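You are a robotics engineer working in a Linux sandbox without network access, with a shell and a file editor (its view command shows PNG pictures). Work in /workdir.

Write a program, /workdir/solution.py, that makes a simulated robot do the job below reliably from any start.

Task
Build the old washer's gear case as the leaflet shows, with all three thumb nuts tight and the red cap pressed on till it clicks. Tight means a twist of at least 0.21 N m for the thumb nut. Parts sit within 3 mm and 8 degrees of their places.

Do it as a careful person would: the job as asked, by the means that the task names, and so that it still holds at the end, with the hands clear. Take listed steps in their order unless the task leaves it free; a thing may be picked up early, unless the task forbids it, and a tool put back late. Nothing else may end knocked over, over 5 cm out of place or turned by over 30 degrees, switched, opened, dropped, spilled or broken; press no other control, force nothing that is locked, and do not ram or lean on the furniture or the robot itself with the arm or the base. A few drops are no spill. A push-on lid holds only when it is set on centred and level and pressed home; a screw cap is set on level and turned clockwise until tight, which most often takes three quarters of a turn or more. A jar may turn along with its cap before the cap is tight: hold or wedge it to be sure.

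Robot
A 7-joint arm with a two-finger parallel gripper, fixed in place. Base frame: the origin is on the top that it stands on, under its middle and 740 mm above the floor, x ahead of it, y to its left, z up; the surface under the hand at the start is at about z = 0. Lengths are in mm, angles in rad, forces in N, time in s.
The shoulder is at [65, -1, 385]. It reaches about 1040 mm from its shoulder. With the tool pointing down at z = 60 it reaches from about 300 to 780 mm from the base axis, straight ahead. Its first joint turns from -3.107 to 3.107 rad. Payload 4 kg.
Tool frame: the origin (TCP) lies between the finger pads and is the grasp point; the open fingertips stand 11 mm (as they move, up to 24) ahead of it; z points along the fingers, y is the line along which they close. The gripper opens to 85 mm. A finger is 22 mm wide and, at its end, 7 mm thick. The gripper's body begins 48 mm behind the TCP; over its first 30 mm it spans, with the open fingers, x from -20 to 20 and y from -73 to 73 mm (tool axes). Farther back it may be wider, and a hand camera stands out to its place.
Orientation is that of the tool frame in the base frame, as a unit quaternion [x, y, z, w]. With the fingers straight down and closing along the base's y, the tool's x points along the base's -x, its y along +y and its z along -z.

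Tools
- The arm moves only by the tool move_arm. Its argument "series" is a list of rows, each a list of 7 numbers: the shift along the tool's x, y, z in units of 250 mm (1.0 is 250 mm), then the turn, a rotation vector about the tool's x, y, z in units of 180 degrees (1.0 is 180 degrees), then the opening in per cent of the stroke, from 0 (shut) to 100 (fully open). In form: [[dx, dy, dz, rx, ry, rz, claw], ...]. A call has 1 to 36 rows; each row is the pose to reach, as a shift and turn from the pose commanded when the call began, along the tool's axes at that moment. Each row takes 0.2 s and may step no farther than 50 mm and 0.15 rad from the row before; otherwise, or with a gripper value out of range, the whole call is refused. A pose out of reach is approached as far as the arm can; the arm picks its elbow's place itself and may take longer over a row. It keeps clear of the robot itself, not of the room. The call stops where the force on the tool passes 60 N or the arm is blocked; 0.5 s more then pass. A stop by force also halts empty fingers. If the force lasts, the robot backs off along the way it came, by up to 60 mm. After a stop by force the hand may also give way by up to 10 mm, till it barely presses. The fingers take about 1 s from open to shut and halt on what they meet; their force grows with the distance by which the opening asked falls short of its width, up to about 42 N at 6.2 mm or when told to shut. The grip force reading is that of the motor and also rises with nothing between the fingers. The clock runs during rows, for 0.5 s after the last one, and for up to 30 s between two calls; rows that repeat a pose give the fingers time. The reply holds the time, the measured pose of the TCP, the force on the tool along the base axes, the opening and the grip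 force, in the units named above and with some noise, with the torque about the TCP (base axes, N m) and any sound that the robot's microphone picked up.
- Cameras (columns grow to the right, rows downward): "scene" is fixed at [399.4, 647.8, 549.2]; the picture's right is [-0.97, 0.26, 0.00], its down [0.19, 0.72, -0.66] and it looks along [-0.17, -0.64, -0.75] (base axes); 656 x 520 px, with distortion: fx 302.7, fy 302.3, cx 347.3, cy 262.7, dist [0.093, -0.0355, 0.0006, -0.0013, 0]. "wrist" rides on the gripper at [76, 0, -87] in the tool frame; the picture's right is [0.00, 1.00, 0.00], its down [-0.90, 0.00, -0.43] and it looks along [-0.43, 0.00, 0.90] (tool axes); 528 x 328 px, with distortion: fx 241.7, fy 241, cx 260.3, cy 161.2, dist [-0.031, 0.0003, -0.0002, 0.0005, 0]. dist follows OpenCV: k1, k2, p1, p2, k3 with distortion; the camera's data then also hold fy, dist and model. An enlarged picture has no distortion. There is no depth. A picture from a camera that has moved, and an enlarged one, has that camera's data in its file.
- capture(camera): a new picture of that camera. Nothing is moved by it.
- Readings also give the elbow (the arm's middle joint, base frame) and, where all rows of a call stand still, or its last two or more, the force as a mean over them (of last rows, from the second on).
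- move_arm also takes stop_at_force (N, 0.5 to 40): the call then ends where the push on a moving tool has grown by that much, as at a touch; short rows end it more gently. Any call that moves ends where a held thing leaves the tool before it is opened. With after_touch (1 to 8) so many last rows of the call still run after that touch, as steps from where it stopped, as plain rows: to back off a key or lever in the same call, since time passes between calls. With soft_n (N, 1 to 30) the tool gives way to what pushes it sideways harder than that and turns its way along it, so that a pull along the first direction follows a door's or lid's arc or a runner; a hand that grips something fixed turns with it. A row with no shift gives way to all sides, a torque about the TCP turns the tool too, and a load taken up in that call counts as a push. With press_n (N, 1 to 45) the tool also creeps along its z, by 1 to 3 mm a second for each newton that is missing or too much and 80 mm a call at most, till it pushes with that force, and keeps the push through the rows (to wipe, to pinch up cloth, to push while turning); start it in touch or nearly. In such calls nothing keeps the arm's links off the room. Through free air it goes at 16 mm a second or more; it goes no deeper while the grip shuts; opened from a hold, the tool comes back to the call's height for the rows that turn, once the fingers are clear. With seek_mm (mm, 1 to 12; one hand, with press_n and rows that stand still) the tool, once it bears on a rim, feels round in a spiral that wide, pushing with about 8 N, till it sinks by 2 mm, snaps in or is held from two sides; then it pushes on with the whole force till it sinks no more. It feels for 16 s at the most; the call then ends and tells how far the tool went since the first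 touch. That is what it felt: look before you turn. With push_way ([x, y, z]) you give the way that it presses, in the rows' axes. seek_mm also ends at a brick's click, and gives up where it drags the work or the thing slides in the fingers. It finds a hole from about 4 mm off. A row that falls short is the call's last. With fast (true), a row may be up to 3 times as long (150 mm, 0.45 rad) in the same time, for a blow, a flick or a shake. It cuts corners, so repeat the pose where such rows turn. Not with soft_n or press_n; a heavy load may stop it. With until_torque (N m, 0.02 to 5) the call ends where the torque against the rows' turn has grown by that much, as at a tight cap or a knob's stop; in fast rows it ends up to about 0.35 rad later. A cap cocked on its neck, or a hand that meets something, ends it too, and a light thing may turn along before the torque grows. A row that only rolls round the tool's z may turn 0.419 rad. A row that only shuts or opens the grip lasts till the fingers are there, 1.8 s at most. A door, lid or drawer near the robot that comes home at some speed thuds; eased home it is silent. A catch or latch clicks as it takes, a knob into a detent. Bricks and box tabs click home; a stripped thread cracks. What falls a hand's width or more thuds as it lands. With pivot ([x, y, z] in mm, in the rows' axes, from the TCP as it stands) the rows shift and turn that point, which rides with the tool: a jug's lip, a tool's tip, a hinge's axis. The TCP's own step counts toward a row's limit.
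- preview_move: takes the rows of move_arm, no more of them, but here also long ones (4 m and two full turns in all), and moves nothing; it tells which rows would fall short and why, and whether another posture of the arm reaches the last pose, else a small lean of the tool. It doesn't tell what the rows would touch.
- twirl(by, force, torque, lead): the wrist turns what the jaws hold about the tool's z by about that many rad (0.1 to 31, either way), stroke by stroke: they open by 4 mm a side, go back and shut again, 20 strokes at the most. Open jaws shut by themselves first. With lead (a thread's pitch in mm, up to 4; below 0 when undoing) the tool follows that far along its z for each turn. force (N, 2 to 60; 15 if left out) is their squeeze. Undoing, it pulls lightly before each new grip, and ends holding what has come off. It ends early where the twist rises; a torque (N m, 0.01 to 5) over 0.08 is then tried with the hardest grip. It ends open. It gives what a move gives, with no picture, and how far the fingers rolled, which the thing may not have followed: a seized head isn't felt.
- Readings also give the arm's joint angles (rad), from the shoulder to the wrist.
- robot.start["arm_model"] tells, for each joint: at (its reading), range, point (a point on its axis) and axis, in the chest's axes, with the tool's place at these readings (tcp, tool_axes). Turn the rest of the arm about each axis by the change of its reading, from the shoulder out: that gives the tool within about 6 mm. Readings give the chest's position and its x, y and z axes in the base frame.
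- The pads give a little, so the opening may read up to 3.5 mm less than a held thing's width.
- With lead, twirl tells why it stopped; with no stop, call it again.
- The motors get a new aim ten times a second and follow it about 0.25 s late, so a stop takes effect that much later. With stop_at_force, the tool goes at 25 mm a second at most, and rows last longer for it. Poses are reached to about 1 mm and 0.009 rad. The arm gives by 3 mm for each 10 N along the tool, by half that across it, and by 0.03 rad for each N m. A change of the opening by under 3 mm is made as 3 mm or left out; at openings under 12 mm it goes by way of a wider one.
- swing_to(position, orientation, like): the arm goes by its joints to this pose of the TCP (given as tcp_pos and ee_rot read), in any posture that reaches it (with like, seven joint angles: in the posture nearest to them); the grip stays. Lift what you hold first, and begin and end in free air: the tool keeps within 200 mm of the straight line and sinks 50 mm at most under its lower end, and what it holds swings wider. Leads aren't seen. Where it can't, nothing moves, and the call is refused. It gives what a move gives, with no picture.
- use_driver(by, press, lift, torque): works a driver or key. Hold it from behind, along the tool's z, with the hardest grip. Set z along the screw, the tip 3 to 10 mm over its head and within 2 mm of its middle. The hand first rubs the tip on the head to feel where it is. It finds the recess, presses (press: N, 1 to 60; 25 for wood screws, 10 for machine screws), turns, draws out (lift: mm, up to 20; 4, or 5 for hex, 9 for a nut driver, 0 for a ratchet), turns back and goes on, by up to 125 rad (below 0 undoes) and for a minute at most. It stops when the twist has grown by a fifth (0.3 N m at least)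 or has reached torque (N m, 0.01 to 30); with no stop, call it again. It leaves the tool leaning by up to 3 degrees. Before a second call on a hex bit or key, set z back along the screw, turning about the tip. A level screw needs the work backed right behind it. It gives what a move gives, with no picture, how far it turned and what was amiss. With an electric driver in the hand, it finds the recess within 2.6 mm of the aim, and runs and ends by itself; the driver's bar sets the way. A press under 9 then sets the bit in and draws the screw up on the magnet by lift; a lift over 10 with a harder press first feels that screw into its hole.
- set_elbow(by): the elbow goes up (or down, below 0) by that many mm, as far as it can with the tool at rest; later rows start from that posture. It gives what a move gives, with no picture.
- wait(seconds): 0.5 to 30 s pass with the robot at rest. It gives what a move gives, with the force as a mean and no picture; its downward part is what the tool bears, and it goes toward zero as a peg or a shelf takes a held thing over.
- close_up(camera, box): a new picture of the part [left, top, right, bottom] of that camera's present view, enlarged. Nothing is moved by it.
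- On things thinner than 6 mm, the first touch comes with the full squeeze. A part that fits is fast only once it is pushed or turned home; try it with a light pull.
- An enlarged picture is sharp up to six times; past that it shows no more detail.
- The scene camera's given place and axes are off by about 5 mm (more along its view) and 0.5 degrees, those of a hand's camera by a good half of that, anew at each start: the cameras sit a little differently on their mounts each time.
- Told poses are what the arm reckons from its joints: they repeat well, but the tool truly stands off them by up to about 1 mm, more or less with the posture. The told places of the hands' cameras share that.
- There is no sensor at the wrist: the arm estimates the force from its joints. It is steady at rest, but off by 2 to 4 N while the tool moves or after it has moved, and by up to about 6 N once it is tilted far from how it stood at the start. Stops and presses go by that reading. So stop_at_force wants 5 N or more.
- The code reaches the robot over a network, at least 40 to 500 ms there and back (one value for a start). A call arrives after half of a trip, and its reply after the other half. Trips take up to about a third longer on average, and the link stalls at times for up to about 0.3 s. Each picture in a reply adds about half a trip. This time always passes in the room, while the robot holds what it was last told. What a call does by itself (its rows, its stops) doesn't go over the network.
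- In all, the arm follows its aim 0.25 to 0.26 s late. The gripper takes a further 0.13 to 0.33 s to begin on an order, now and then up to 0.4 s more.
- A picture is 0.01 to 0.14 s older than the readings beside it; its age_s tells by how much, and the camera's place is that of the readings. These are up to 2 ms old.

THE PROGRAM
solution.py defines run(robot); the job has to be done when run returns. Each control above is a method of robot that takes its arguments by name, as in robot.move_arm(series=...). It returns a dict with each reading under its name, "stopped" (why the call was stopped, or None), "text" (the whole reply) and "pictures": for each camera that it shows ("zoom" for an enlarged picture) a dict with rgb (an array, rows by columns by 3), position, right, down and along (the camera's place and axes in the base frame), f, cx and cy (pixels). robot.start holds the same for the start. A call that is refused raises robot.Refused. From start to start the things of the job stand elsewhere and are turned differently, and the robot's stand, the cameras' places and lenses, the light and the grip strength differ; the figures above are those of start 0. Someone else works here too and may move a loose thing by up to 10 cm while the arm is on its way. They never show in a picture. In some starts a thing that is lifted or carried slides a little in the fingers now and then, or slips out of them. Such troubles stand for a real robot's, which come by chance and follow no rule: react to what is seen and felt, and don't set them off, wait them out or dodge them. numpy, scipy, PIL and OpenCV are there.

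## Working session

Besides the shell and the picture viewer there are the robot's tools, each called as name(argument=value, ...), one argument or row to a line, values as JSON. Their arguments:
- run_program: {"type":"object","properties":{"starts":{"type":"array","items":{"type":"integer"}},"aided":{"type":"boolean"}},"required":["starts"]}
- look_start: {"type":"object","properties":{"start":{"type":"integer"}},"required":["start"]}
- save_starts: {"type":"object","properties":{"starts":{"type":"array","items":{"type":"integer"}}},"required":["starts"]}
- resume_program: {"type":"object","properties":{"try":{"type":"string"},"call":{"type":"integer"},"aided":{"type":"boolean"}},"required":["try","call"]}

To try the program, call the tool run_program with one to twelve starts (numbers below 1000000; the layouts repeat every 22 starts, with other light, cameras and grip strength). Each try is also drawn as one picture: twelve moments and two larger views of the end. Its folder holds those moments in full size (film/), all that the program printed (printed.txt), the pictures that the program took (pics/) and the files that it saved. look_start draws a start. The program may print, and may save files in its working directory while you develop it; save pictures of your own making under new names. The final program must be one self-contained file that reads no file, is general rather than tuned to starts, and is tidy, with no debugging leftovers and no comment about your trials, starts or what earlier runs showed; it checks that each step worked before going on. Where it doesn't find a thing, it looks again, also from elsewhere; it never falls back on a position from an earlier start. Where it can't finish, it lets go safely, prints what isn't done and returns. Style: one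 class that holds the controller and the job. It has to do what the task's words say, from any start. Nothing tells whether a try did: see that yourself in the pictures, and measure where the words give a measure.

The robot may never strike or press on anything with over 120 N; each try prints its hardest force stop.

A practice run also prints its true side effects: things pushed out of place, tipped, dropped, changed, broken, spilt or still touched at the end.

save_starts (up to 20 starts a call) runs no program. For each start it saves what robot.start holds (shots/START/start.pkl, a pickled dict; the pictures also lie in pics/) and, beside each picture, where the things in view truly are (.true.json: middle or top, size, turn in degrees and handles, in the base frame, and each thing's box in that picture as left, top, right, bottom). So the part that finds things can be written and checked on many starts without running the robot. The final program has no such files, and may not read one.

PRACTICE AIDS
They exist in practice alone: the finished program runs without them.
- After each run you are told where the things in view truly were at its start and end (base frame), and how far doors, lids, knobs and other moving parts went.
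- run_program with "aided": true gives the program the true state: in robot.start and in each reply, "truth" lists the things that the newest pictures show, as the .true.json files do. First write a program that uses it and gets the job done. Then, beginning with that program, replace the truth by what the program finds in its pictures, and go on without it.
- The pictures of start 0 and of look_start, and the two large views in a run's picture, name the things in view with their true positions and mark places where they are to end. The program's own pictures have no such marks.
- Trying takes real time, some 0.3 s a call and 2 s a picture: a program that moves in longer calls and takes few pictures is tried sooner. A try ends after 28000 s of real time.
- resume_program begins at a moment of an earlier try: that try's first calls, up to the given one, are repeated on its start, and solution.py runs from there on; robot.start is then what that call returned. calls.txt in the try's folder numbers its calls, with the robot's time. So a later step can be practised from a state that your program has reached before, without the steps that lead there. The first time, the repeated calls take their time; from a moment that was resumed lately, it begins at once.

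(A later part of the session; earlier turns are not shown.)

```bash
cd /workdir; wc -l dev/main.py; sed -n 1,420p dev/main.py
```

```text
1549 dev/main.py
"""Assemble the washer's gear case as its leaflet shows.

Every part is a turned shape with a known half section.  The program finds the parts by
fitting the edges of those shapes to the wrist camera's pictures, measures each part again
in the hand beside the pin that it goes on, feels it home and checks it in a last picture.
Lengths are in mm, angles in rad; a pose is a 4 x 4 matrix in the robot's base frame, and a
part's own frame has its origin in the middle of its foot and z up its axis.
"""
from collections import namedtuple
from contextlib import suppress
from functools import cache
from itertools import islice, product
from types import SimpleNamespace

import cv2
import numpy as np
from scipy.ndimage import maximum_filter
from scipy.optimize import least_squares
from scipy.spatial.transform import Rotation

# Colours as the least and the most of (log red/green, log blue/green, log relative brightness).
GREY = (-.1, -.25, -9), (.24, .15, 9)
DARK = (-.1, -.25, -9), (.24, .15, .25)
STEEL = (-.1, -.25, -.35), (.24, .15, 9)
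CREAM = (-.1, -.33, 0), (.24, .15, 9)
RED = (.45, -.4, -9), (9, .3, 9)
BLUE = (-9, .2, -9), (-.1, 9, 9)
BRASS = (0, -9, -9), (.9, -.4, 9)
GREEN = (-.6, -.45, -9), (-.06, -.01, 9)

# section: corners (radius, height, how crisp that edge looks); width and depth: of the grip.
Kind = namedtuple('Kind', 'section colour width depth', defaults=(GREY, 0, 0))
KINDS = {
    'bearing': Kind([(6.2, 0, 0), (13, 0, 0), (13, 9.3, .5), (12.4, 10, 1), (7.2, 10, 1),
                     (6.2, 9, .5)], STEEL, 26, 8),
    'bush': Kind([(5, 0, 0), (10, 0, .3), (10, 9.3, .5), (9.4, 10, .5), (7, 10, .3),
                  (7, 34.8, .5), (6, 36, 1), (4.2, 36, 1)], BRASS, 14, 18),
    'planet': Kind([(7.8, 0, 0), (16.8, 0, .2), (16.2, 16, .3), (11, 16, 0), (11, 25.3, .3),
                    (10.5, 26, .6), (7.2, 26, 1)], CREAM, 22, 8.5),
    'sun': Kind([(0, 0, 0), (14.7, 0, .1), (13.95, 16, .6), (6, 16, .3), (6, 83.4, 1),
                 (4.6, 85, 1), (0, 85, 0)], GREY, 12, 28),
    'ring': Kind([(48.5, 0, 0), (58, 0, .3), (58, 37, .5), (56.9, 38, 1), (49.8, 38, 1),
                  (48.5, 36.7, 0)], DARK, 10.4, 6.5),
    'cover': Kind([(6.2, 0, 0), (60, 0, 0), (60, 4, .3), (59, 5, 1), (19, 5, .3), (19, 20, .5),
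                   (18, 21, 1), (6.2, 21, 1)], GREY, 38, 11),
    'nut': Kind([(4.5, 0, 0), (9, 0, 0), (9, 5, 0), (14.1, 5, 0), (14.1, 15, .2), (13.4, 16, 1),
                 (4.5, 16, 1)], DARK, 28, 11),
    'seal': Kind([(6.2, 0, 0), (15, 0, .5), (15, 9, 1), (14.45, 10, .5), (7.25, 10, .5),
                  (6.2, 8.7, 1)], BLUE, 30, 8),
    'pulley': Kind([(6.2, 0, 0), (27.8, 0, .3), (27.8, 15.5, .3), (27.5, 16, 1), (7.4, 16, 1),
                    (6.2, 15, .5)], GREY, 56, 13),
    'cap': Kind([(6.8, 0, 0), (11, 0, 0), (11, .8, .5), (11, 14, 1), (9, 16, 1), (0, 16, 0)],
                RED, 22, 12),
    'base': Kind([(0, 0, 0), (82, 0, .3), (82, 13, .5), (80.9, 14, 1), (62.5, 14, 0),
                  (62.5, 18, .5), (58.5, 18, .5), (58.5, 14, .5), (0, 14, 0)]),
    'post': Kind([(0, 0, 0), (6, 0, 0), (6, 19.8, .4), (4.85, 21, 1), (0, 21, 0)]),
    'pin': Kind([(0, 0, 0), (4, 0, 0), (4, 34, .4), (3.08, 35, 1), (0, 35, 0)]),
    'stud': Kind([(0, 0, 0), (4, 0, 0), (4, 59, .4), (3.08, 60, 1), (0, 60, 0)]),
    'pin tip': Kind([(0, 0, 0), (4, 0, 0), (4, 5, .4), (3.08, 6, 1), (0, 6, 0)]),
    'post tip': Kind([(0, 0, 0), (6, 0, 0), (6, 4.8, .4), (4.85, 6, 1), (0, 6, 0)]),
    'bush tip': Kind([(4.2, 0, 0), (7, 0, 0), (7, 4.8, .5), (6, 6, 1), (4.2, 6, 1)]),
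    'sun tip': Kind([(0, 0, 0), (6, 0, 0), (6, 4.4, .7), (4.6, 6, 1), (0, 6, 0)]),
}
PARTS = [name for name, kind in KINDS.items() if kind.width]
COUNTS = dict.fromkeys(PARTS, 1) | {'bearing': 2, 'bush': 4, 'planet': 4, 'nut': 3}
PRESS_FITS = 'bearing', 'seal', 'cap'
SLACK = {'ring': 2, 'nut': 13}       # how high over its seat a part may be left unpressed
TIPS = {'pin': 'pin tip', 'stud': 'pin tip', 'post': 'post tip', 'bush': 'bush tip',
        'sun': 'sun tip'}
PLATE = 14                   # height of the base's plate, on which post, pins and studs stand
PIN_CIRCLE, STUD_CIRCLE = 31.5, 71
GEAR = 16                    # height of the teeth of sun and planets
EAR_RIMS, EAR_TOP = (4.9, 12.4), 5
RING_WALL = 53.25            # radius of the middle of the ring gear's wall
PITCH = 1.25                 # of the studs' thread
TIGHT = .21                  # N m
STROKE = 85                  # the gripper's widest opening
LEANS = -.63, 1.08           # how far the hand can lean before camera or wrist meet the mat
NUDGES = (0, 0), (0, 0), (1.3, 0), (-1.3, 0), (0, 1.2), (0, -1.2), (2.5, 0), (-2.5, 0)
ASPECTS = 0., .5, -.5        # how the hand is turned in the first, second and third search
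UP = np.array([0., 0, 1])
STILL = np.zeros((1, 3))

Thing = namedtuple('Thing', 'name pose likeness', defaults=(1.,))


class Setback(Exception):
    """A step did not work out; it can be tried again."""


def frame(origin=(0, 0, 0), turn=(0, 0, 0)):
    """The pose with this origin, turned by this rotation vector."""
    pose = np.eye(4)
    pose[:3, :3], pose[:3, 3] = Rotation.from_rotvec(turn).as_matrix(), origin
    return pose


def apply(pose, points):
    return np.asarray(points, float) @ pose[:3, :3].T + pose[:3, 3]


def turned(pose, turn, about):
    """The pose after a turn about a point of the base frame."""
    return frame(about, turn) @ frame(-np.asarray(about)) @ pose


def tool_pose(stance):
    """The tool's pose for (x, y, z, yaw, lean); yaw and lean point to the camera's side."""
    down = frame(stance[:3], UP * stance[3]) @ frame(turn=(np.pi, 0, 0))
    return down @ frame(turn=(0, stance[4], 0))


def wrapped(angle, about=0., period=2 * np.pi):
    return about + (angle - about + period / 2) % period - period / 2


def level(angle):
    """Level unit vectors at these compass angles."""
    return np.stack([np.cos(angle), np.sin(angle), 0 * angle], -1)


def spaced(count, start=0.):
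    return start + np.arange(count) * 2 * np.pi / count


def square(span, step):
    """Level shifts on a square grid."""
    ticks = np.arange(-round(span / step), round(span / step) + 1) * step
    return np.stack(np.meshgrid(ticks, ticks, [0.], indexing='ij'), -1)[:, :, 0]


def ears():
    """The middles of the cover's three ears, in its own frame."""
    return STUD_CIRCLE * level(spaced(3)) + UP * EAR_TOP


def height(name):
    return max(corner[1] for corner in KINDS[name].section)


def radius(name):
    return STUD_CIRCLE + 13 if name == 'cover' else max(c[0] for c in KINDS[name].section)


def top(thing):
    return apply(thing.pose, UP * height(thing.name))


def middle(thing):
    return apply(thing.pose, UP * height(thing.name) / 2)


def is_upright(thing):
    return np.hypot(*thing.pose[:2, 2]) < 1e-6


def is_lying(pose):
    return pose[2, 2] < .8


def over(thing, z):
    """The thing's pose, raised by this much."""
    return frame(UP * z) @ thing.pose


def surface(thing):
    """Points all over a thing, in the base frame."""
    corners = np.array(KINDS[thing.name].section)[:, :2]
    rims = [rim for a, b in zip(corners, corners[1:])
            for rim in np.linspace(a, b, int(np.linalg.norm(b - a) / 8) + 2)[1:]]
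    points = [r * level(spaced(int(r) + 10)) + UP * z for r, z in rims]
    if thing.name == 'cover':
        points += [ear + r * level(spaced(20)) for ear in ears() for r in EAR_RIMS]
    return apply(thing.pose, np.vstack(points))


@cache
def core(name, skin, solid):
    """A part's half section less a skin, in cells of 0.1 mm from 2 mm under its foot."""
    corners = [corner[:2] for corner in KINDS[name].section] + [(0, height(name)), (0, 0)] * solid
    cells = (np.array(corners) * 10).round().astype(np.int32) + (0, 20)
    body = cv2.fillPoly(np.zeros((900, 900), np.uint8), [cells], 1)
    return cv2.erode(body, np.ones((round(20 * skin) + 1,) * 2)) > 0


def within(name, points, skin, solid=False):
    """Which points of a part's own frame lie under its skin; if solid, its bore counts too."""
    cells = np.stack([points[..., 2] + 2, np.hypot(points[..., 0], points[..., 1])]) * 10
    return core(name, skin, solid)[tuple(cells.round().clip(0, 899).astype(int))]


def overlap(one, other):
    """Whether two things would take up the same room."""
    return np.linalg.norm(middle(one) - middle(other)) < 8 or any(
        within(b.name, apply(np.linalg.inv(b.pose), surface(a)), 2.5, b.name != 'ring').any()
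        for a, b in ((one, other), (other, one)))


def resting(name, turn, spot):
    """The pose of a part that is turned from upright and rests with its middle over the spot."""
    thing = Thing(name, frame(turn=turn))
    return frame(spot - np.r_[middle(thing)[:2], surface(thing)[:, 2].min()]) @ thing.pose


def attitudes(name):
    """Turns from upright in which a fallen part may come to rest."""
    if radius(name) > 30:
        tilts = .15, .3, .45, .6
    else:
        tilts = .3, .55, .8, 1.05, 1.3, 1.55
        tilts += {'bush': (1.7, 2, 2.4, 2.8, np.pi), 'sun': (1.7,)}.get(name, ())
        tilts += (1.8, 2.1, 2.35, 2.6, 2.85, np.pi) * (name in ('planet', 'nut', 'cap'))
    density = max(26, .8 * height(name))
    return [0 * UP] + [tilt * way for tilt in tilts
                       for way in level(spaced(int(density * np.sin(tilt)) + 1))]


def waists(name):
    """Heights and widths at which a lying part can be gripped, its widest barrel first."""
    section = KINDS[name].section
    (low, high, r), *slimmer = [
        (low, high, r) for (r, low, _), (r_above, high, _) in zip(section, section[1:])
        if abs(r - r_above) < 1 and high > low + 8]
    return [((low + high) / 2, 2 * r)] + [(z, 2 * r) for low, high, r in slimmer
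                                          for z in np.arange(low + 14, max(high - 6, low + 15), 12)]


def fingertip(gap):
    """How far the fingertips stand ahead of the TCP at this opening."""
    return np.sqrt(57.5 ** 2 - (gap / 2 - 5.7) ** 2) - 33


def hand_boxes(gap):
    """The low and high corners of boxes that fill the hand, in the tool's frame with y >= 0."""
    side, tip = gap / 2, fingertip(gap)
    return np.array([[(-11, side, tip - 6), (11, side + 7, tip)],
                     [(-11, side, tip - 30), (11, side + 14, tip - 6)],
                     [(-20, side, tip - 42), (20, side + 24, tip - 25)],
                     [(-20, side, -48), (20, min(side + 40, 73), tip - 42)],
                     [(-20, 0, -78), (20, 73, -48)],
                     [(-45, 0, -330), (45, 50, -78)],
                     [(40, 0, -115), (100, 45, -62)]]).transpose(1, 0, 2)


def camera_pose(picture):
    axes = Rotation.from_matrix(np.c_[picture['right'], picture['down'], picture['along']])
    return frame(picture['position'], axes.as_rotvec())


def hues(rgb):
    """A picture in the terms in which the colours above are given."""
    logs = np.log(cv2.GaussianBlur(rgb, (0, 0), .8).astype(np.float32) + 8)
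    brightness = logs.max(2) - np.median(logs.max(2))
    return np.dstack([logs[..., ::2] - logs[..., 1:2], brightness])


def is_colour(values, colour):
    return ((values > colour[0]) & (values < colour[1])).all(-1)


def sample(image, pixels):
    """The image at these pixels (complex: column + i row), for a 2-D array of them."""
    return cv2.remap(image, pixels.real.astype(np.float32), pixels.imag.astype(np.float32),
                     cv2.INTER_LINEAR)


class Builder:
    def __init__(self, robot):
        self.robot = robot
        self.snapped = False         # whether a snap was heard since the last grasp
        self.strained = False        # whether a joint has come to its end
        self.read(robot.start)
        self.adopt_reading()
        self.opening = self.gap
        self.lens = robot.start['pictures']['wrist']
        self.eye = np.linalg.inv(self.tool) @ camera_pose(self.lens)
        self.mount = np.eye(4)       # how the wrist camera sits off its told place
        self.cast = np.zeros(3)      # the hue in which it shows grey
        model = robot.start['arm_model']
        shoulder, elbow, wrist = np.array(model['point'])[1::2]
        self.shoulder = shoulder + robot.start['chest position']
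        self.links = np.linalg.norm(elbow - shoulder), np.linalg.norm(wrist - elbow)
        self.hand_length = np.linalg.norm(wrist - model['tcp'])
        self.floor = 0.              # height of the mat
        self.front = self.goal[3]    # the yaw that keeps the camera on the mat's free side
        self.mat = self.mat_size = None
        self.backdrop = None         # points of a slope behind the mat, where the leaflet stands
        self.aloft = None            # a height at which the hand passes over that slope
        self.built, self.loose = [], []
        self.held = None             # the Thing in the hand, with its pose in the tool's frame
        self.last_seen = None        # where to begin looking for a part that is missing
        self.tried = []              # stances in which the present part was gripped or pushed
        self.offered = False         # whether the present part may have got onto its peg
        self.searches = 0            # searches for it that have failed
        self.fumbles = 0             # grasps in a row that have failed
        self.refuted = []            # places where a close look showed no such part
        self.doubts = []             # what could not be made sure of

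    # ------------------------------------------------------------------ moving

    def read(self, reply):
        self.tool = frame(reply['tcp_pos'], Rotation.from_quat(reply['ee_rot']).as_rotvec())
        self.gap, self.torque = reply['finger_gap'], reply['ft_torque'][2]
        self.elbow, self.wrist = reply['elbow'], reply['joint angles'][-1]
        self.snapped |= 'snap' in reply['text'] or 'click' in reply['text']
        return reply

    def adopt_reading(self):
        """Go on from the measured pose, as the arm does after a stop."""
        azimuth = np.arctan2(self.tool[1, 3], self.tool[0, 3])
        yaw = wrapped(np.arctan2(self.tool[0, 1], -self.tool[1, 1]), azimuth + self.wrist)
        self.aim = self.tool.copy()
        self.goal = np.r_[self.tool[:3, 3], yaw, np.arctan2(self.tool[2, 0], -self.tool[2, 2])]

    def send(self, rows, **options):
        """Run rows of (shift, turn); True if they ended at the force or torque asked for."""
        series = [[*(np.asarray(shift) / 250).tolist(), *(np.asarray(turn) / np.pi).tolist(),
                   float(np.clip(100 * self.opening / STROKE, 0, 100))] for shift, turn in rows]
        reply = self.read(self.robot.move_arm(series=series, **options))
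        stopped = reply['stopped'] or ''
        if options and 'asked' in stopped:
            return True
        self.strained |= 'out of reach' in reply['text']
        if stopped or 'out of reach' in reply['text']:
            self.adopt_reading()
            raise Setback(stopped or 'a pose was out of reach')
        return False

    def move(self, *stances, step=45., free=True, guard=None):
        """Go through these stances; True if a straight, guarded move met something.

        Rows count from the commanded pose, which is tracked in `aim`; in free air it is
        drawn toward the measured pose, so that what error is left gets smaller.
        """
        path = [self.goal]
        for stance in stances:
            change = stance - path[-1]
            count = max(np.linalg.norm(change[:3]) / step, np.linalg.norm(change[3:]) / .13, 1)
            path += list(np.linspace(path[-1], stance, int(np.ceil(count)) + 1)[1:])
        for first in range(1, len(path), 22):
            piece = path[first:first + 22]
            poses = [np.linalg.inv(self.aim) @ tool_pose(stance) for stance in piece]
            met = self.send([(pose[:3, 3], Rotation.from_matrix(pose[:3, :3]).as_rotvec())
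                             for pose in poses], **({'stop_at_force': guard} if guard else {}))
            way, self.goal = (piece[-1] - self.goal)[:3], piece[-1].copy()
            if met:
                self.goal[:3] -= way * (way @ (self.goal[:3] - self.tool[:3, 3])) / (way @ way)
            self.aim = tool_pose(self.goal)
            if met:
                return True
        if free and not guard:
            error = np.linalg.inv(self.aim) @ self.tool
            self.aim = self.aim @ frame(.5 * error[:3, 3],
                                        .3 * Rotation.from_matrix(error[:3, :3]).as_rotvec())
        return False

    def rise_to(self, z, **options):
        return self.move(np.r_[self.goal[:2], z, self.goal[3:]], **options)

    def grip(self, opening):
        self.opening = opening
        self.send([((0, 0, 0), (0, 0, 0))])

    def touch(self, lowest):
        """Sink till the fingertips rest firmly on something; how high they stand there."""
        for _ in range(3):
            self.rise_to(lowest, step=3, guard=7)
            touched = self.tool[2, 3]
            self.rise_to(touched - 3, free=False)
            if self.tool[2, 3] > touched - 1.2:
                return self.tool[2, 3] - fingertip(self.opening)
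        raise Setback('nothing was felt where it should be')

    def release(self):
        """Take the load off the arm and open the fingers a little."""
        self.rise_to(max(self.tool[2, 3] - 1, self.goal[2]), free=False)
        self.grip(max(self.gap, self.opening) + 6)

    def roll(self, angle, sink=0., **options):
        """Roll the upright hand clockwise from above; True if it ended at the torque asked for."""
        count = int(abs(angle) / .41) + 1
        shares = np.arange(1, count + 1) / count
        met = self.send([(UP * sink * share, UP * angle * share) for share in shares], **options)
        if met:
            self.adopt_reading()
        else:
            self.goal -= 0, 0, sink, angle, 0
            self.aim = self.aim @ frame(UP * sink, UP * angle)
        return met

    def azimuth(self, point):
        return wrapped(np.arctan2(*(point - self.shoulder)[1::-1]), self.front)

    def reaches(self, stance):
        """Whether the arm gets there; leaning far at a slant to the arm turns its wrist over."""
        wrist = apply(tool_pose(stance), (0, 0, -self.hand_length))
        aside = abs(stance[3] - self.azimuth(stance[:3]))
        far = np.linalg.norm((stance[:3] - self.shoulder)[:2]) > 450
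        return (275 < np.linalg.norm(wrist - self.shoulder) < sum(self.links) - 25 and aside < 2.6
                and (stance[4] < .52 or aside < .35 or far and 1.35 < aside < 1.7))

    def raise_elbow(self):
        """Bring the elbow back up, away from the room, if it has sunk to one side."""
        line = apply(self.tool, (0, 0, -self.hand_length)) - self.shoulder
        (upper, lower), span = self.links, np.linalg.norm(line)
        along = (upper ** 2 - lower ** 2 + span ** 2) / (2 * span)
        highest = along * line[2] + np.sqrt(max(upper ** 2 - along ** 2, 0)) * np.hypot(*line[:2])
        sunk = self.shoulder[2] + highest / span - self.elbow[2]
        if sunk > 25:
            self.read(self.robot.set_elbow(by=float(sunk)))

    def untwist(self):
        """Swing the arm back into the posture that it began in, high over the mat's front."""
        stance = np.r_[apply(self.mat, (self.mat_size[0] / 4, 0, self.aloft)), self.front, 0]
        for place in (np.r_[self.goal[:2], stance[2]], stance[:3]):
            with suppress(Setback):
                self.move(np.r_[place, self.goal[3:]])
        with suppress(self.robot.Refused):
            self.read(self.robot.swing_to(
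                position=stance[:3].tolist(), like=self.robot.start['joint angles'],
```

```bash
cd /workdir; sed -n 420,800p dev/main.py
```

```text
                position=stance[:3].tolist(), like=self.robot.start['joint angles'],
                orientation=Rotation.from_matrix(tool_pose(stance)[:3, :3]).as_quat().tolist()))
        self.adopt_reading()
        self.strained = False

    def clear_height(self, stance):
        """The least height of the TCP at which hand and load pass over everything here."""
        below = fingertip(min(self.opening, self.gap)) + 11 * abs(stance[4])
        width = self.gap / 2 + 55 + 200 * (abs(stance[4]) > .4)
        if self.held:
            pose = tool_pose(np.r_[0, 0, 0, stance[3:]]) @ self.held.pose
            load = surface(Thing(self.held.name, pose))
            spread = np.hypot(*load.T[:2]).max()
            below, width = max(below, .08 * spread - load[:, 2].min()), max(width, spread + 20)
        tops = [middle(thing)[2] + height(thing.name) / 2 * abs(thing.pose[2, 2])
                + radius(thing.name) * np.hypot(*thing.pose[:2, 2])
                for things, doubt in ((self.built, 0), (self.loose, 60)) for thing in things
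                if np.linalg.norm(middle(thing)[:2] - stance[:2])
                < width + radius(thing.name) + doubt]
        return max(tops + [self.floor + height('ring')]) + 12 + below

    def withdraw(self):
        """Rise straight out of whatever is near, unless the hand is clear already."""
        if self.goal[2] < self.clear_height(self.goal) - 1:
            self.rise_to(self.clear_height(self.goal))

    def travel(self, stance):
        """Go straight up, across as low as is safe, and stop above or at the stance."""
        corners, leaning = [self.goal, stance], max(abs(self.goal[4]), abs(stance[4])) > .4
        if leaning:
            corners[1:1] = [np.r_[corner[:4], 0] for corner in corners]
        path = np.vstack([
            np.linspace(a, b, 2 + int(max(np.linalg.norm((b - a)[:2]) / 30, abs(b - a)[4] / .13)))
            for a, b in zip(corners, corners[1:])])
        heights = np.array([self.clear_height(point) for point in path])
        heights[0], heights[-1] = max(heights[0], self.goal[2]), max(heights[-1], stance[2])
        end = np.r_[stance[:2], heights[-1], stance[3:]]
        apart = abs(np.arange(len(path)) - np.arange(len(path))[:, None]).clip(1) - 1
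        heights = (heights - 25 * apart).max(1)
        path[:, 2] = np.minimum(np.maximum.accumulate(heights),
                                np.maximum.accumulate(heights[::-1])[::-1])
        path = np.vstack([path, end])
        turning = np.cumsum(abs(np.diff(path[:, 3:], axis=0, prepend=path[:1, 3:])).sum(1))
        legs = turning // (.6 if leaning else 2.4)
        for leg in np.unique(legs):
            self.move(*path[legs == leg])
            if legs[-1]:
                self.raise_elbow()

    def others(self, thing):
        return [other for other in self.built + self.loose if other is not thing]

    def roomiest(self, choices, skip=None):
        """Of (cost, stance, gap) choices, the cheapest stance and gap, crowding included."""
        things = [surface(thing) for thing in self.others(skip)] + [self.backdrop]
        points, firsts = np.vstack(things), np.cumsum([0] + [len(some) for some in things[:-1]])
        best, least = None, np.inf
        for cost, stance, gap in sorted(choices, key=lambda choice: choice[0]):
            if cost < least and self.reaches(stance) and self.reaches(stance + (0, 0, 80, 0, 0)):
                local = apply(np.linalg.inv(tool_pose(stance)), points)[:, None]
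                local[..., 1] = abs(local[..., 1])
                room = np.linalg.norm(local - local.clip(*hand_boxes(gap)), axis=2).min(1)
                cost += ((7 - np.minimum.reduceat(room, firsts)).clip(0) ** 2).sum()
                cost += 250 * (room < 1).any() + 1000 * (room[firsts[-1]:] < 5).any()
                if cost < least:
                    best, least = (stance, gap), cost
        if best is None:
            raise Setback('the place is out of reach')
        return best

    def yaws(self, span=90, step=7.5):
        """(cost, yaw) for yaws round the one that keeps the camera on the mat's free side."""
        turns = np.radians(np.arange(-span, span + 1, step))
        return zip(4 * abs(turns), self.front + turns)

    # ------------------------------------------------------------------ seeing

    def look(self, points, margin):
        """An enlarged wrist picture of these points with a margin round them."""
        around = (np.reshape(points, (-1, 1, 3)) + margin * level(spaced(8))).reshape(-1, 3)
        local = apply(np.linalg.inv(self.tool @ self.eye @ self.mount), around)
        pixels = self.lens['f'] * local[:, :2] / local[:, 2:].clip(10)
        pixels += self.lens['cx'], self.lens['cy']
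        full = np.array(self.lens['rgb'].shape[1::-1])
        low, high = pixels.min(0).clip(0, full), pixels.max(0).clip(0, full)
        size = full * np.clip(((high - low) / full).max(), 1 / 6, 1)
        corner = ((low + high - size) / 2).clip(0, full - size)
        box = [round(float(edge)) for edge in (*corner, *(corner + size))]
        reply = self.robot.close_up(camera='wrist', box=box)
        return self.make_view(reply['pictures']['zoom'], self.tool, self.gap)

    def make_view(self, picture, tool, gap):
        """A picture with its camera's pose and a map of its edges' directions."""
        smooth = cv2.GaussianBlur(np.log(picture['rgb'].astype(np.float32) + 30), (0, 0), .8)
        slopes = [cv2.Sobel(smooth, cv2.CV_32F, *order, scale=.125) for order in ((1, 0), (0, 1))]
        tensor = ((slopes[0] + 1j * slopes[1]) ** 2).sum(2)
        power = np.abs(tensor).astype(np.float32)
        rows, columns = np.indices(power.shape)
        here, across = columns + 1j * rows, np.exp(.5j * np.angle(tensor))
        ridge = (power >= sample(power, here + across)) & (power > sample(power, here - across))
        noise = 12 * np.median(power) + 1e-5
        edges = ridge * tensor / (power + noise)
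        told = camera_pose(picture)
        return SimpleNamespace(
            told=told, camera=told @ self.mount, f=picture['f'], tool=tool, gap=gap,
            centre=picture['cx'] + 1j * picture['cy'], slopes=slopes, noise=noise, maps={},
            edges=np.dstack([edges.real, edges.imag]).astype(np.float32),
            hues=hues(picture['rgb']), glare=(picture['rgb'].max(2) > 235).astype(np.float32))

    @staticmethod
    def project(view, points):
        local = (points - view.camera[:3, 3]) @ view.camera[:3, :3]
        return view.centre + view.f * (local[..., 0] + 1j * local[..., 1]) / local[..., 2]

    def in_sight(self, view, name, pose, points):
        """Which of a part's own points are hidden neither by itself nor by the fingers."""
        rays = apply(np.linalg.inv(pose), view.camera[:3, 3]) - points
        rays /= np.linalg.norm(rays, axis=1, keepdims=True)
        way = points[:, None] + rays[:, None] * np.geomspace(.5, 90, 40)[:, None]
        hidden = within(name, way, .2)
        x, y, z = apply(np.linalg.inv(view.tool) @ pose, way).transpose(2, 0, 1)
        behind, aside = fingertip(view.gap) - z, abs(y) - view.gap / 2
        hidden |= (abs(x) < 12) & (behind > -1) & (aside > -.3) & (aside < 9 + .7 * behind)
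        pixels = self.project(view, apply(pose, points))
        rows, columns = view.edges.shape[:2]
        return (~hidden.any(1) & (abs(pixels.real - columns / 2) < columns / 2 - 3)
                & (abs(pixels.imag - rows / 2) < rows / 2 - 3))

    def outline(self, view, name, pose):
        """Points, directions and weights of the edges that a part shows, in its own frame."""
        section, lying = KINDS[name].section, is_lying(pose)
        rims = [(UP * z, r, max(weight, .7 * lying)) for r, z, weight in section
                if r and (weight or lying)]
        if name == 'cover':
            rims += [(ear, r, 1) for ear in ears() for r in EAR_RIMS]
        pieces = []
        for centre, r, weight in rims:
            angles = spaced(int(np.clip(4 * r, 28, 90)))
            pieces.append(np.c_[centre + r * level(angles), level(angles + np.pi / 2),
                                np.full(len(angles), weight)])
        eye = apply(np.linalg.inv(pose), view.camera[:3, 3])
        for (r, low, _), (r_above, high, _) in zip(section, section[1:]):
            if (abs(r - r_above) < (1 if lying else .1) and high > low + (4 if lying else 12)
                    and np.hypot(*eye[:2]) > 2 * r):
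                grazing = np.arccos(r / np.hypot(*eye[:2])) * np.array([-1, 1])
                steps = (np.arange(low + 1, high - .9) if lying
                         else np.linspace(low + 2, high - 2, 12))
                pieces += [np.r_[r * side + UP * z, UP, 1 if lying else .5][None]
                           for side in level(np.arctan2(eye[1], eye[0]) + grazing) for z in steps]
        edge = np.vstack(pieces)
        edge = edge[self.in_sight(view, name, pose, edge[:, :3])]
        return edge[:, :3], edge[:, 3:6], edge[:, 6]

    def normals(self, view, pose, points, directions):
        along = (self.project(view, apply(pose, points + .1 * directions))
                 - self.project(view, apply(pose, points)))
        return 1j * along / (abs(along) + 1e-9)

    def match(self, view, pose, outline, shifts, blur):
        """How well the picture's edges follow the outline (about 0 to 1) at each shift."""
        points, directions, weights = outline
        if not len(points) or not len(shifts):
            return np.zeros(len(shifts))
        blur = round(max(blur, 1.) * 4) / 4
        if blur not in view.maps:
            view.maps[blur] = cv2.GaussianBlur(view.edges, (0, 0), blur) * blur * 2.5
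        wanted = self.normals(view, pose, points, directions) ** 2
        scores, enough = [], min(weights.sum() / 20, 1)
        if is_lying(pose):
            # All directions count alike, or any two parallel lines would pass for a pair of rims.
            weights = weights / (np.exp(1.5 * np.outer(wanted, wanted.conj()).real) @ weights)
        for some in np.array_split(shifts, len(shifts) // 2000 + 1):
            seen = sample(view.maps[blur], self.project(view, apply(pose, points) + some[:, None]))
            agree = (seen[..., 0] * wanted.real + seen[..., 1] * wanted.imag).clip(-.5, 1)
            scores.append(enough * agree @ weights / weights.sum())
        return np.concatenate(scores)

    def fit(self, view, name, guesses, span, rise=0., axes=(), tries=5, doubt=0., colour=0.):
        """The pose that best explains the picture near one of the guesses, and its score.

        It may lie `span` to the side and `rise` higher or lower, and may turn about `axes`;
        each millimetre away from the first guess counts `doubt` against it, and filling a patch
        of the part's colour counts `colour` for it.
        """
        ray = top(Thing(name, guesses[0])) - view.camera[:3, 3]
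        distance, ray = np.linalg.norm(ray), ray / ray[2]
        scale, leverage = view.f / distance, .6 * distance / max(radius(name), height(name) / 3)

        def rate(pose, shifts, blur):
            score = self.match(view, pose, self.outline(view, name, pose), shifts, blur)
            return score, colour and colour * np.subtract(*self.tint(view, name, pose, shifts))

        def peaks(poses, span, step, reach, count):
            lift = step * leverage
            lifts = np.arange(-int(reach / lift + .5), int(reach / lift + .5) + 1) * lift
            shifts = square(span, step)[:, :, None] + lifts[:, None] * ray
            scores = [sum(rate(pose, shifts.reshape(-1, 3), .6 * step * scale)) for pose in poses]
            scores = np.reshape(scores, (-1, *shifts.shape[:3]))
            cells = np.argwhere(scores == maximum_filter(scores, 3))
            cells = cells[np.argsort(-scores[tuple(cells.T)])[:count]]
            return [frame(shifts[tuple(cell[1:])]) @ poses[cell[0]] for cell in cells]

        coarse, results = max(span / 7, .1), []
        starts = [(pose, coarse) for pose in peaks(guesses, span, coarse, rise, tries)]
        for pose, step in starts + [(guesses[0], .6)] * (doubt > 0):
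            while step * scale > 1.2:
                pose, = peaks([pose], 1.5 * step, step / 3, min(rise, 1.5 * step * leverage), 1)
                step /= 3
            pose = self.polish(view, name, pose, [ray * rise], axes)
            (score,), tint = rate(pose, STILL, 1)
            strayed = np.linalg.norm((pose - guesses[0])[:3, 3])
            results.append((score + tint - doubt * strayed, pose, score))
        return max(results, key=lambda result: result[0])[1:]

    def polish(self, view, name, pose, slides, axes):
        """Move the outline onto the nearest edges, to a fraction of a pixel."""
        points, directions, weights = self.outline(view, name, pose)
        if len(points) < 10:
            return pose
        slides = np.vstack([np.eye(3)[:2] * 10, slides])
        turns = np.reshape(axes, (-1, 3))
        pivot, ticks = top(Thing(name, pose)), np.arange(-3, 3.1, .5)

        def moved(x):
            return frame(x[:3] @ slides) @ turned(pose, x[3:] @ turns, pivot)

        x = np.zeros(3 + len(turns))
        for _ in range(3):
            across = self.normals(view, moved(x), points, directions)[:, None]
            start = self.project(view, apply(moved(x), points))
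            line = start[:, None] + across * ticks
            slope = (sample(view.slopes[0], line) * across.real[..., None]
                     + sample(view.slopes[1], line) * across.imag[..., None])
            power = (slope ** 2).sum(2)
            peaks = (power[:, 1:-1] >= power[:, :-2]) & (power[:, 1:-1] > power[:, 2:])
            peak = (peaks * power[:, 1:-1] * np.exp(-.4 * ticks[1:-1] ** 2)).argmax(1) + 1
            before, at, after = (np.sqrt(power[np.arange(len(peak)), peak + k]) for k in (-1, 0, 1))
            fraction = .5 * (before - after) / np.minimum(before - 2 * at + after, -1e-9)
            found = start + across[:, 0] * (ticks[peak] + .5 * fraction.clip(-1, 1))
            trust = np.sqrt(weights * peaks.any(1) * at ** 2 / (at ** 2 + view.noise))

            def misses(x):
                off = (self.project(view, apply(moved(x), points)) - found) * across[:, 0].conj()
                return np.r_[trust * off.real, x]

            x = least_squares(misses, x, loss='cauchy', f_scale=.5, max_nfev=8).x
        return moved(x)

    def coloured(self, view, name):
        """A map of where the view shows a part's colour."""
        if name not in view.maps:
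            view.maps[name] = np.float32(is_colour(view.hues - self.cast, KINDS[name].colour))
        return view.maps[name]

    def tint(self, view, name, pose, shifts=STILL):
        """At each shift, the shares of a part's surface and of a rim round it in its colour."""
        corners, spokes = np.array(KINDS[name].section)[:, :2], level(spaced(24))
        eye = apply(np.linalg.inv(pose), view.camera[:3, 3])
        points, areas = [], []
        for (start, end), share in product(zip(corners, corners[1:]), (.25, .75)):
            (r, z), (dr, dz) = start + share * (end - start), end - start
            points.append(r * spokes + UP * z)
            areas.append(r * ((dz * spokes - dr * UP) @ eye).clip(0))
        points, areas = np.vstack(points), np.concatenate(areas)
        points, areas = points[areas > 0], areas[areas > 0]
        areas = areas * self.in_sight(view, name, pose, points)
        rim = np.vstack([(r + 2.5) * spokes + UP * (z + 4 * z / height(name) - 2)
                         for r, z in corners])
        body = self.project(view, apply(pose, rim))
        hull = cv2.convexHull(np.float32([body.real, body.imag]).T, returnPoints=False).ravel()
        rim = np.vstack(np.linspace(rim[hull], rim[np.roll(hull, 1)], 4)[1:3])
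        lengths = np.tile(abs(body[hull] - body[np.roll(hull, 1)]), 2)
        on, around = (self.project(view, apply(pose, some) + shifts[:, None])
                      for some in (points, rim))
        inside = sample(self.coloured(view, name), on)
        outside = 1 - sample(1 - self.coloured(view, name), around)
        telling = np.maximum(inside, 1 - sample(view.glare, on))
        return inside @ areas / (telling @ areas + 1e-6), outside @ lengths / lengths.sum()

    def judge(self, view, name, pose, score):
        """A fitted part as a Thing, with how like it looks in outline and colour together."""
        (inside,), (outside,) = self.tint(view, name, pose)
        return Thing(name, pose, score * (1 + inside - outside) / 2 * (inside > .25))

    def fit_tilted(self, view, name, guesses, span, rise):
        """Like fit, for a part whose axis may point anywhere near that of a guess.

        Unless it is free to `rise`, it rests on the mat.
        """
        pose, score = self.fit(view, name, guesses, span, rise, tries=2, colour=.4)
        for step in (.14, .07, .03):
            guesses = [turned(pose, pose[:3, :3] @ turn, middle(Thing(name, pose)))
                       for turn in square(step, step).reshape(-1, 3)]
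            guesses = [self.grounded(view, Thing(name, guess), 0 if rise else np.inf).pose
                       for guess in guesses]
            pose, score = self.fit(view, name, guesses, 3, min(rise, 3), .1 * pose[:3, :2].T, 1)
        return pose, score

    def grounded(self, view, thing, limit):
        """The thing slid along the line of sight onto the mat, unless it is `limit` above it."""
        lift = surface(thing)[:, 2].min() - self.floor
        return self.nearer(view, thing, -lift * (lift < limit))

    @staticmethod
    def nearer(view, thing, rise):
        """The thing slid toward the camera till it is this much higher."""
        ray = middle(thing) - view.camera[:3, 3]
        return thing._replace(pose=frame(ray * rise / ray[2]) @ thing.pose)

    def settled(self, view, thing, doubt, others):
        """The thing on the mat or on what lies under it; None if that is over `doubt` away."""
        if surface(thing)[:, 2].min() < self.floor - doubt or self.off_mat(middle(thing)) > 60:
            return None
        thing = self.grounded(view, thing, 3.5)
        others = [other for other in others if np.linalg.norm((middle(other) - middle(thing))[:2])
                  < radius(other.name) + radius(thing.name) + 70]
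        for rise in range(0, doubt + 1, 2):
            raised = self.nearer(view, thing, rise)
            if not any(overlap(raised, other) for other in others):
                return raised
        return None

    def candidates(self, view, name, spot, span, fallen=False):
        """Parts of this kind that may stand round the spot or, if fallen, lie there anyhow."""
        poses = [resting(name, turn, spot) for turn in (attitudes(name) if fallen else [0 * UP])]
        shifts = square(span, 2.5)
        scale = view.f / np.linalg.norm(spot - view.camera[:3, 3])
        coloured = cv2.blur(self.coloured(view, name), (int(2 * radius(name) * scale) + 1,) * 2)
        likely = sample(coloured, self.project(view, shifts + middle(Thing(name, poses[0])))) > .12
        scores = np.zeros((len(poses), *likely.shape))
        for pose, layer in zip(poses, scores):
            points, directions, weights = self.outline(view, name, pose)
            crisp = np.flatnonzero(weights > (.1 if fallen else .5))[::2]
            outline = points[crisp], directions[crisp], weights[crisp]
            layer[likely] = self.match(view, pose, outline, shifts[likely], 1.5 * scale)
        best, count, leads = scores.max(0), 7 if radius(name) < 20 else 2, []
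        peaks = np.argwhere((best == maximum_filter(best, 5)) & (best > .16))
        known = self.project(view, self.look_alikes(name))
        for row, column in sorted(peaks, key=lambda peak: -best[tuple(peak)])[:12 * count]:
            nearby = scores[:, max(row - 1, 0):row + 2, max(column - 1, 0):column + 2].max((1, 2))
            guesses = [frame(shifts[row, column]) @ poses[k] for k in np.argsort(-nearby)[:12]]
            guess = self.judge(view, name, guesses[0], best[row, column])
            is_known = (abs(known - self.project(view, middle(guess))) < 8 * scale).any()
            if guess.likeness and not (fallen and is_known):
                leads.append((guess.likeness, guesses))
        found = []
        for _, guesses in sorted(leads, key=lambda lead: -lead[0])[:count]:
            if name == 'cover':
                guesses = [guesses[0] @ frame(turn=UP * a) for a in np.arange(0, 2.09, .07)]
            if fallen:
                fitted = self.fit_tilted(view, name, guesses, 4, 12 * (spot[2] > self.floor))
            else:
                fitted = self.fit(view, name, guesses, 3, 15 * (name == 'base'), tries=1)
            found.append(self.judge(view, name, *fitted))
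        return found

    def look_alikes(self, name):
        """The places of known things that might be taken for a fallen part of this kind."""
        places = list(self.refuted)
        for thing in self.built + self.loose:
            if thing.name == name or thing.name in PARTS and radius(thing.name) < 20:
                places.append(middle(thing))
            elif thing.name == 'cover':
                places.extend(apply(thing.pose, ears()))
        return np.reshape(places, (-1, 3))

    # ------------------------------------------------------------------ finding things

    def find_mat(self):
        """Find the green mat that the job is laid out on, in the scene camera's picture."""
        picture, cells = self.robot.start['pictures']['scene'], square(1000, 8)
        toward = np.sign(np.cross(self.goal[:3], picture['position'])[2])
        for swing in (.4 * toward, .4 * toward, None):
            local = apply(np.linalg.inv(camera_pose(picture)), cells)
            rays = (local[..., 0] + 1j * local[..., 1]) / local[..., 2].clip(1)
            spread = abs(rays) ** 2
            rays *= 1 + picture['dist'][0] * spread + picture['dist'][1] * spread ** 2
            colours = hues(picture['rgb'])
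            green = is_colour(colours, GREEN) & (colours[..., :2].sum(2) < -.21)
            pixels = picture['f'] * rays + picture['cx'] + 1j * picture['cy']
            mask = sample(green.astype(np.uint8), pixels) * (spread < 2.5)
```

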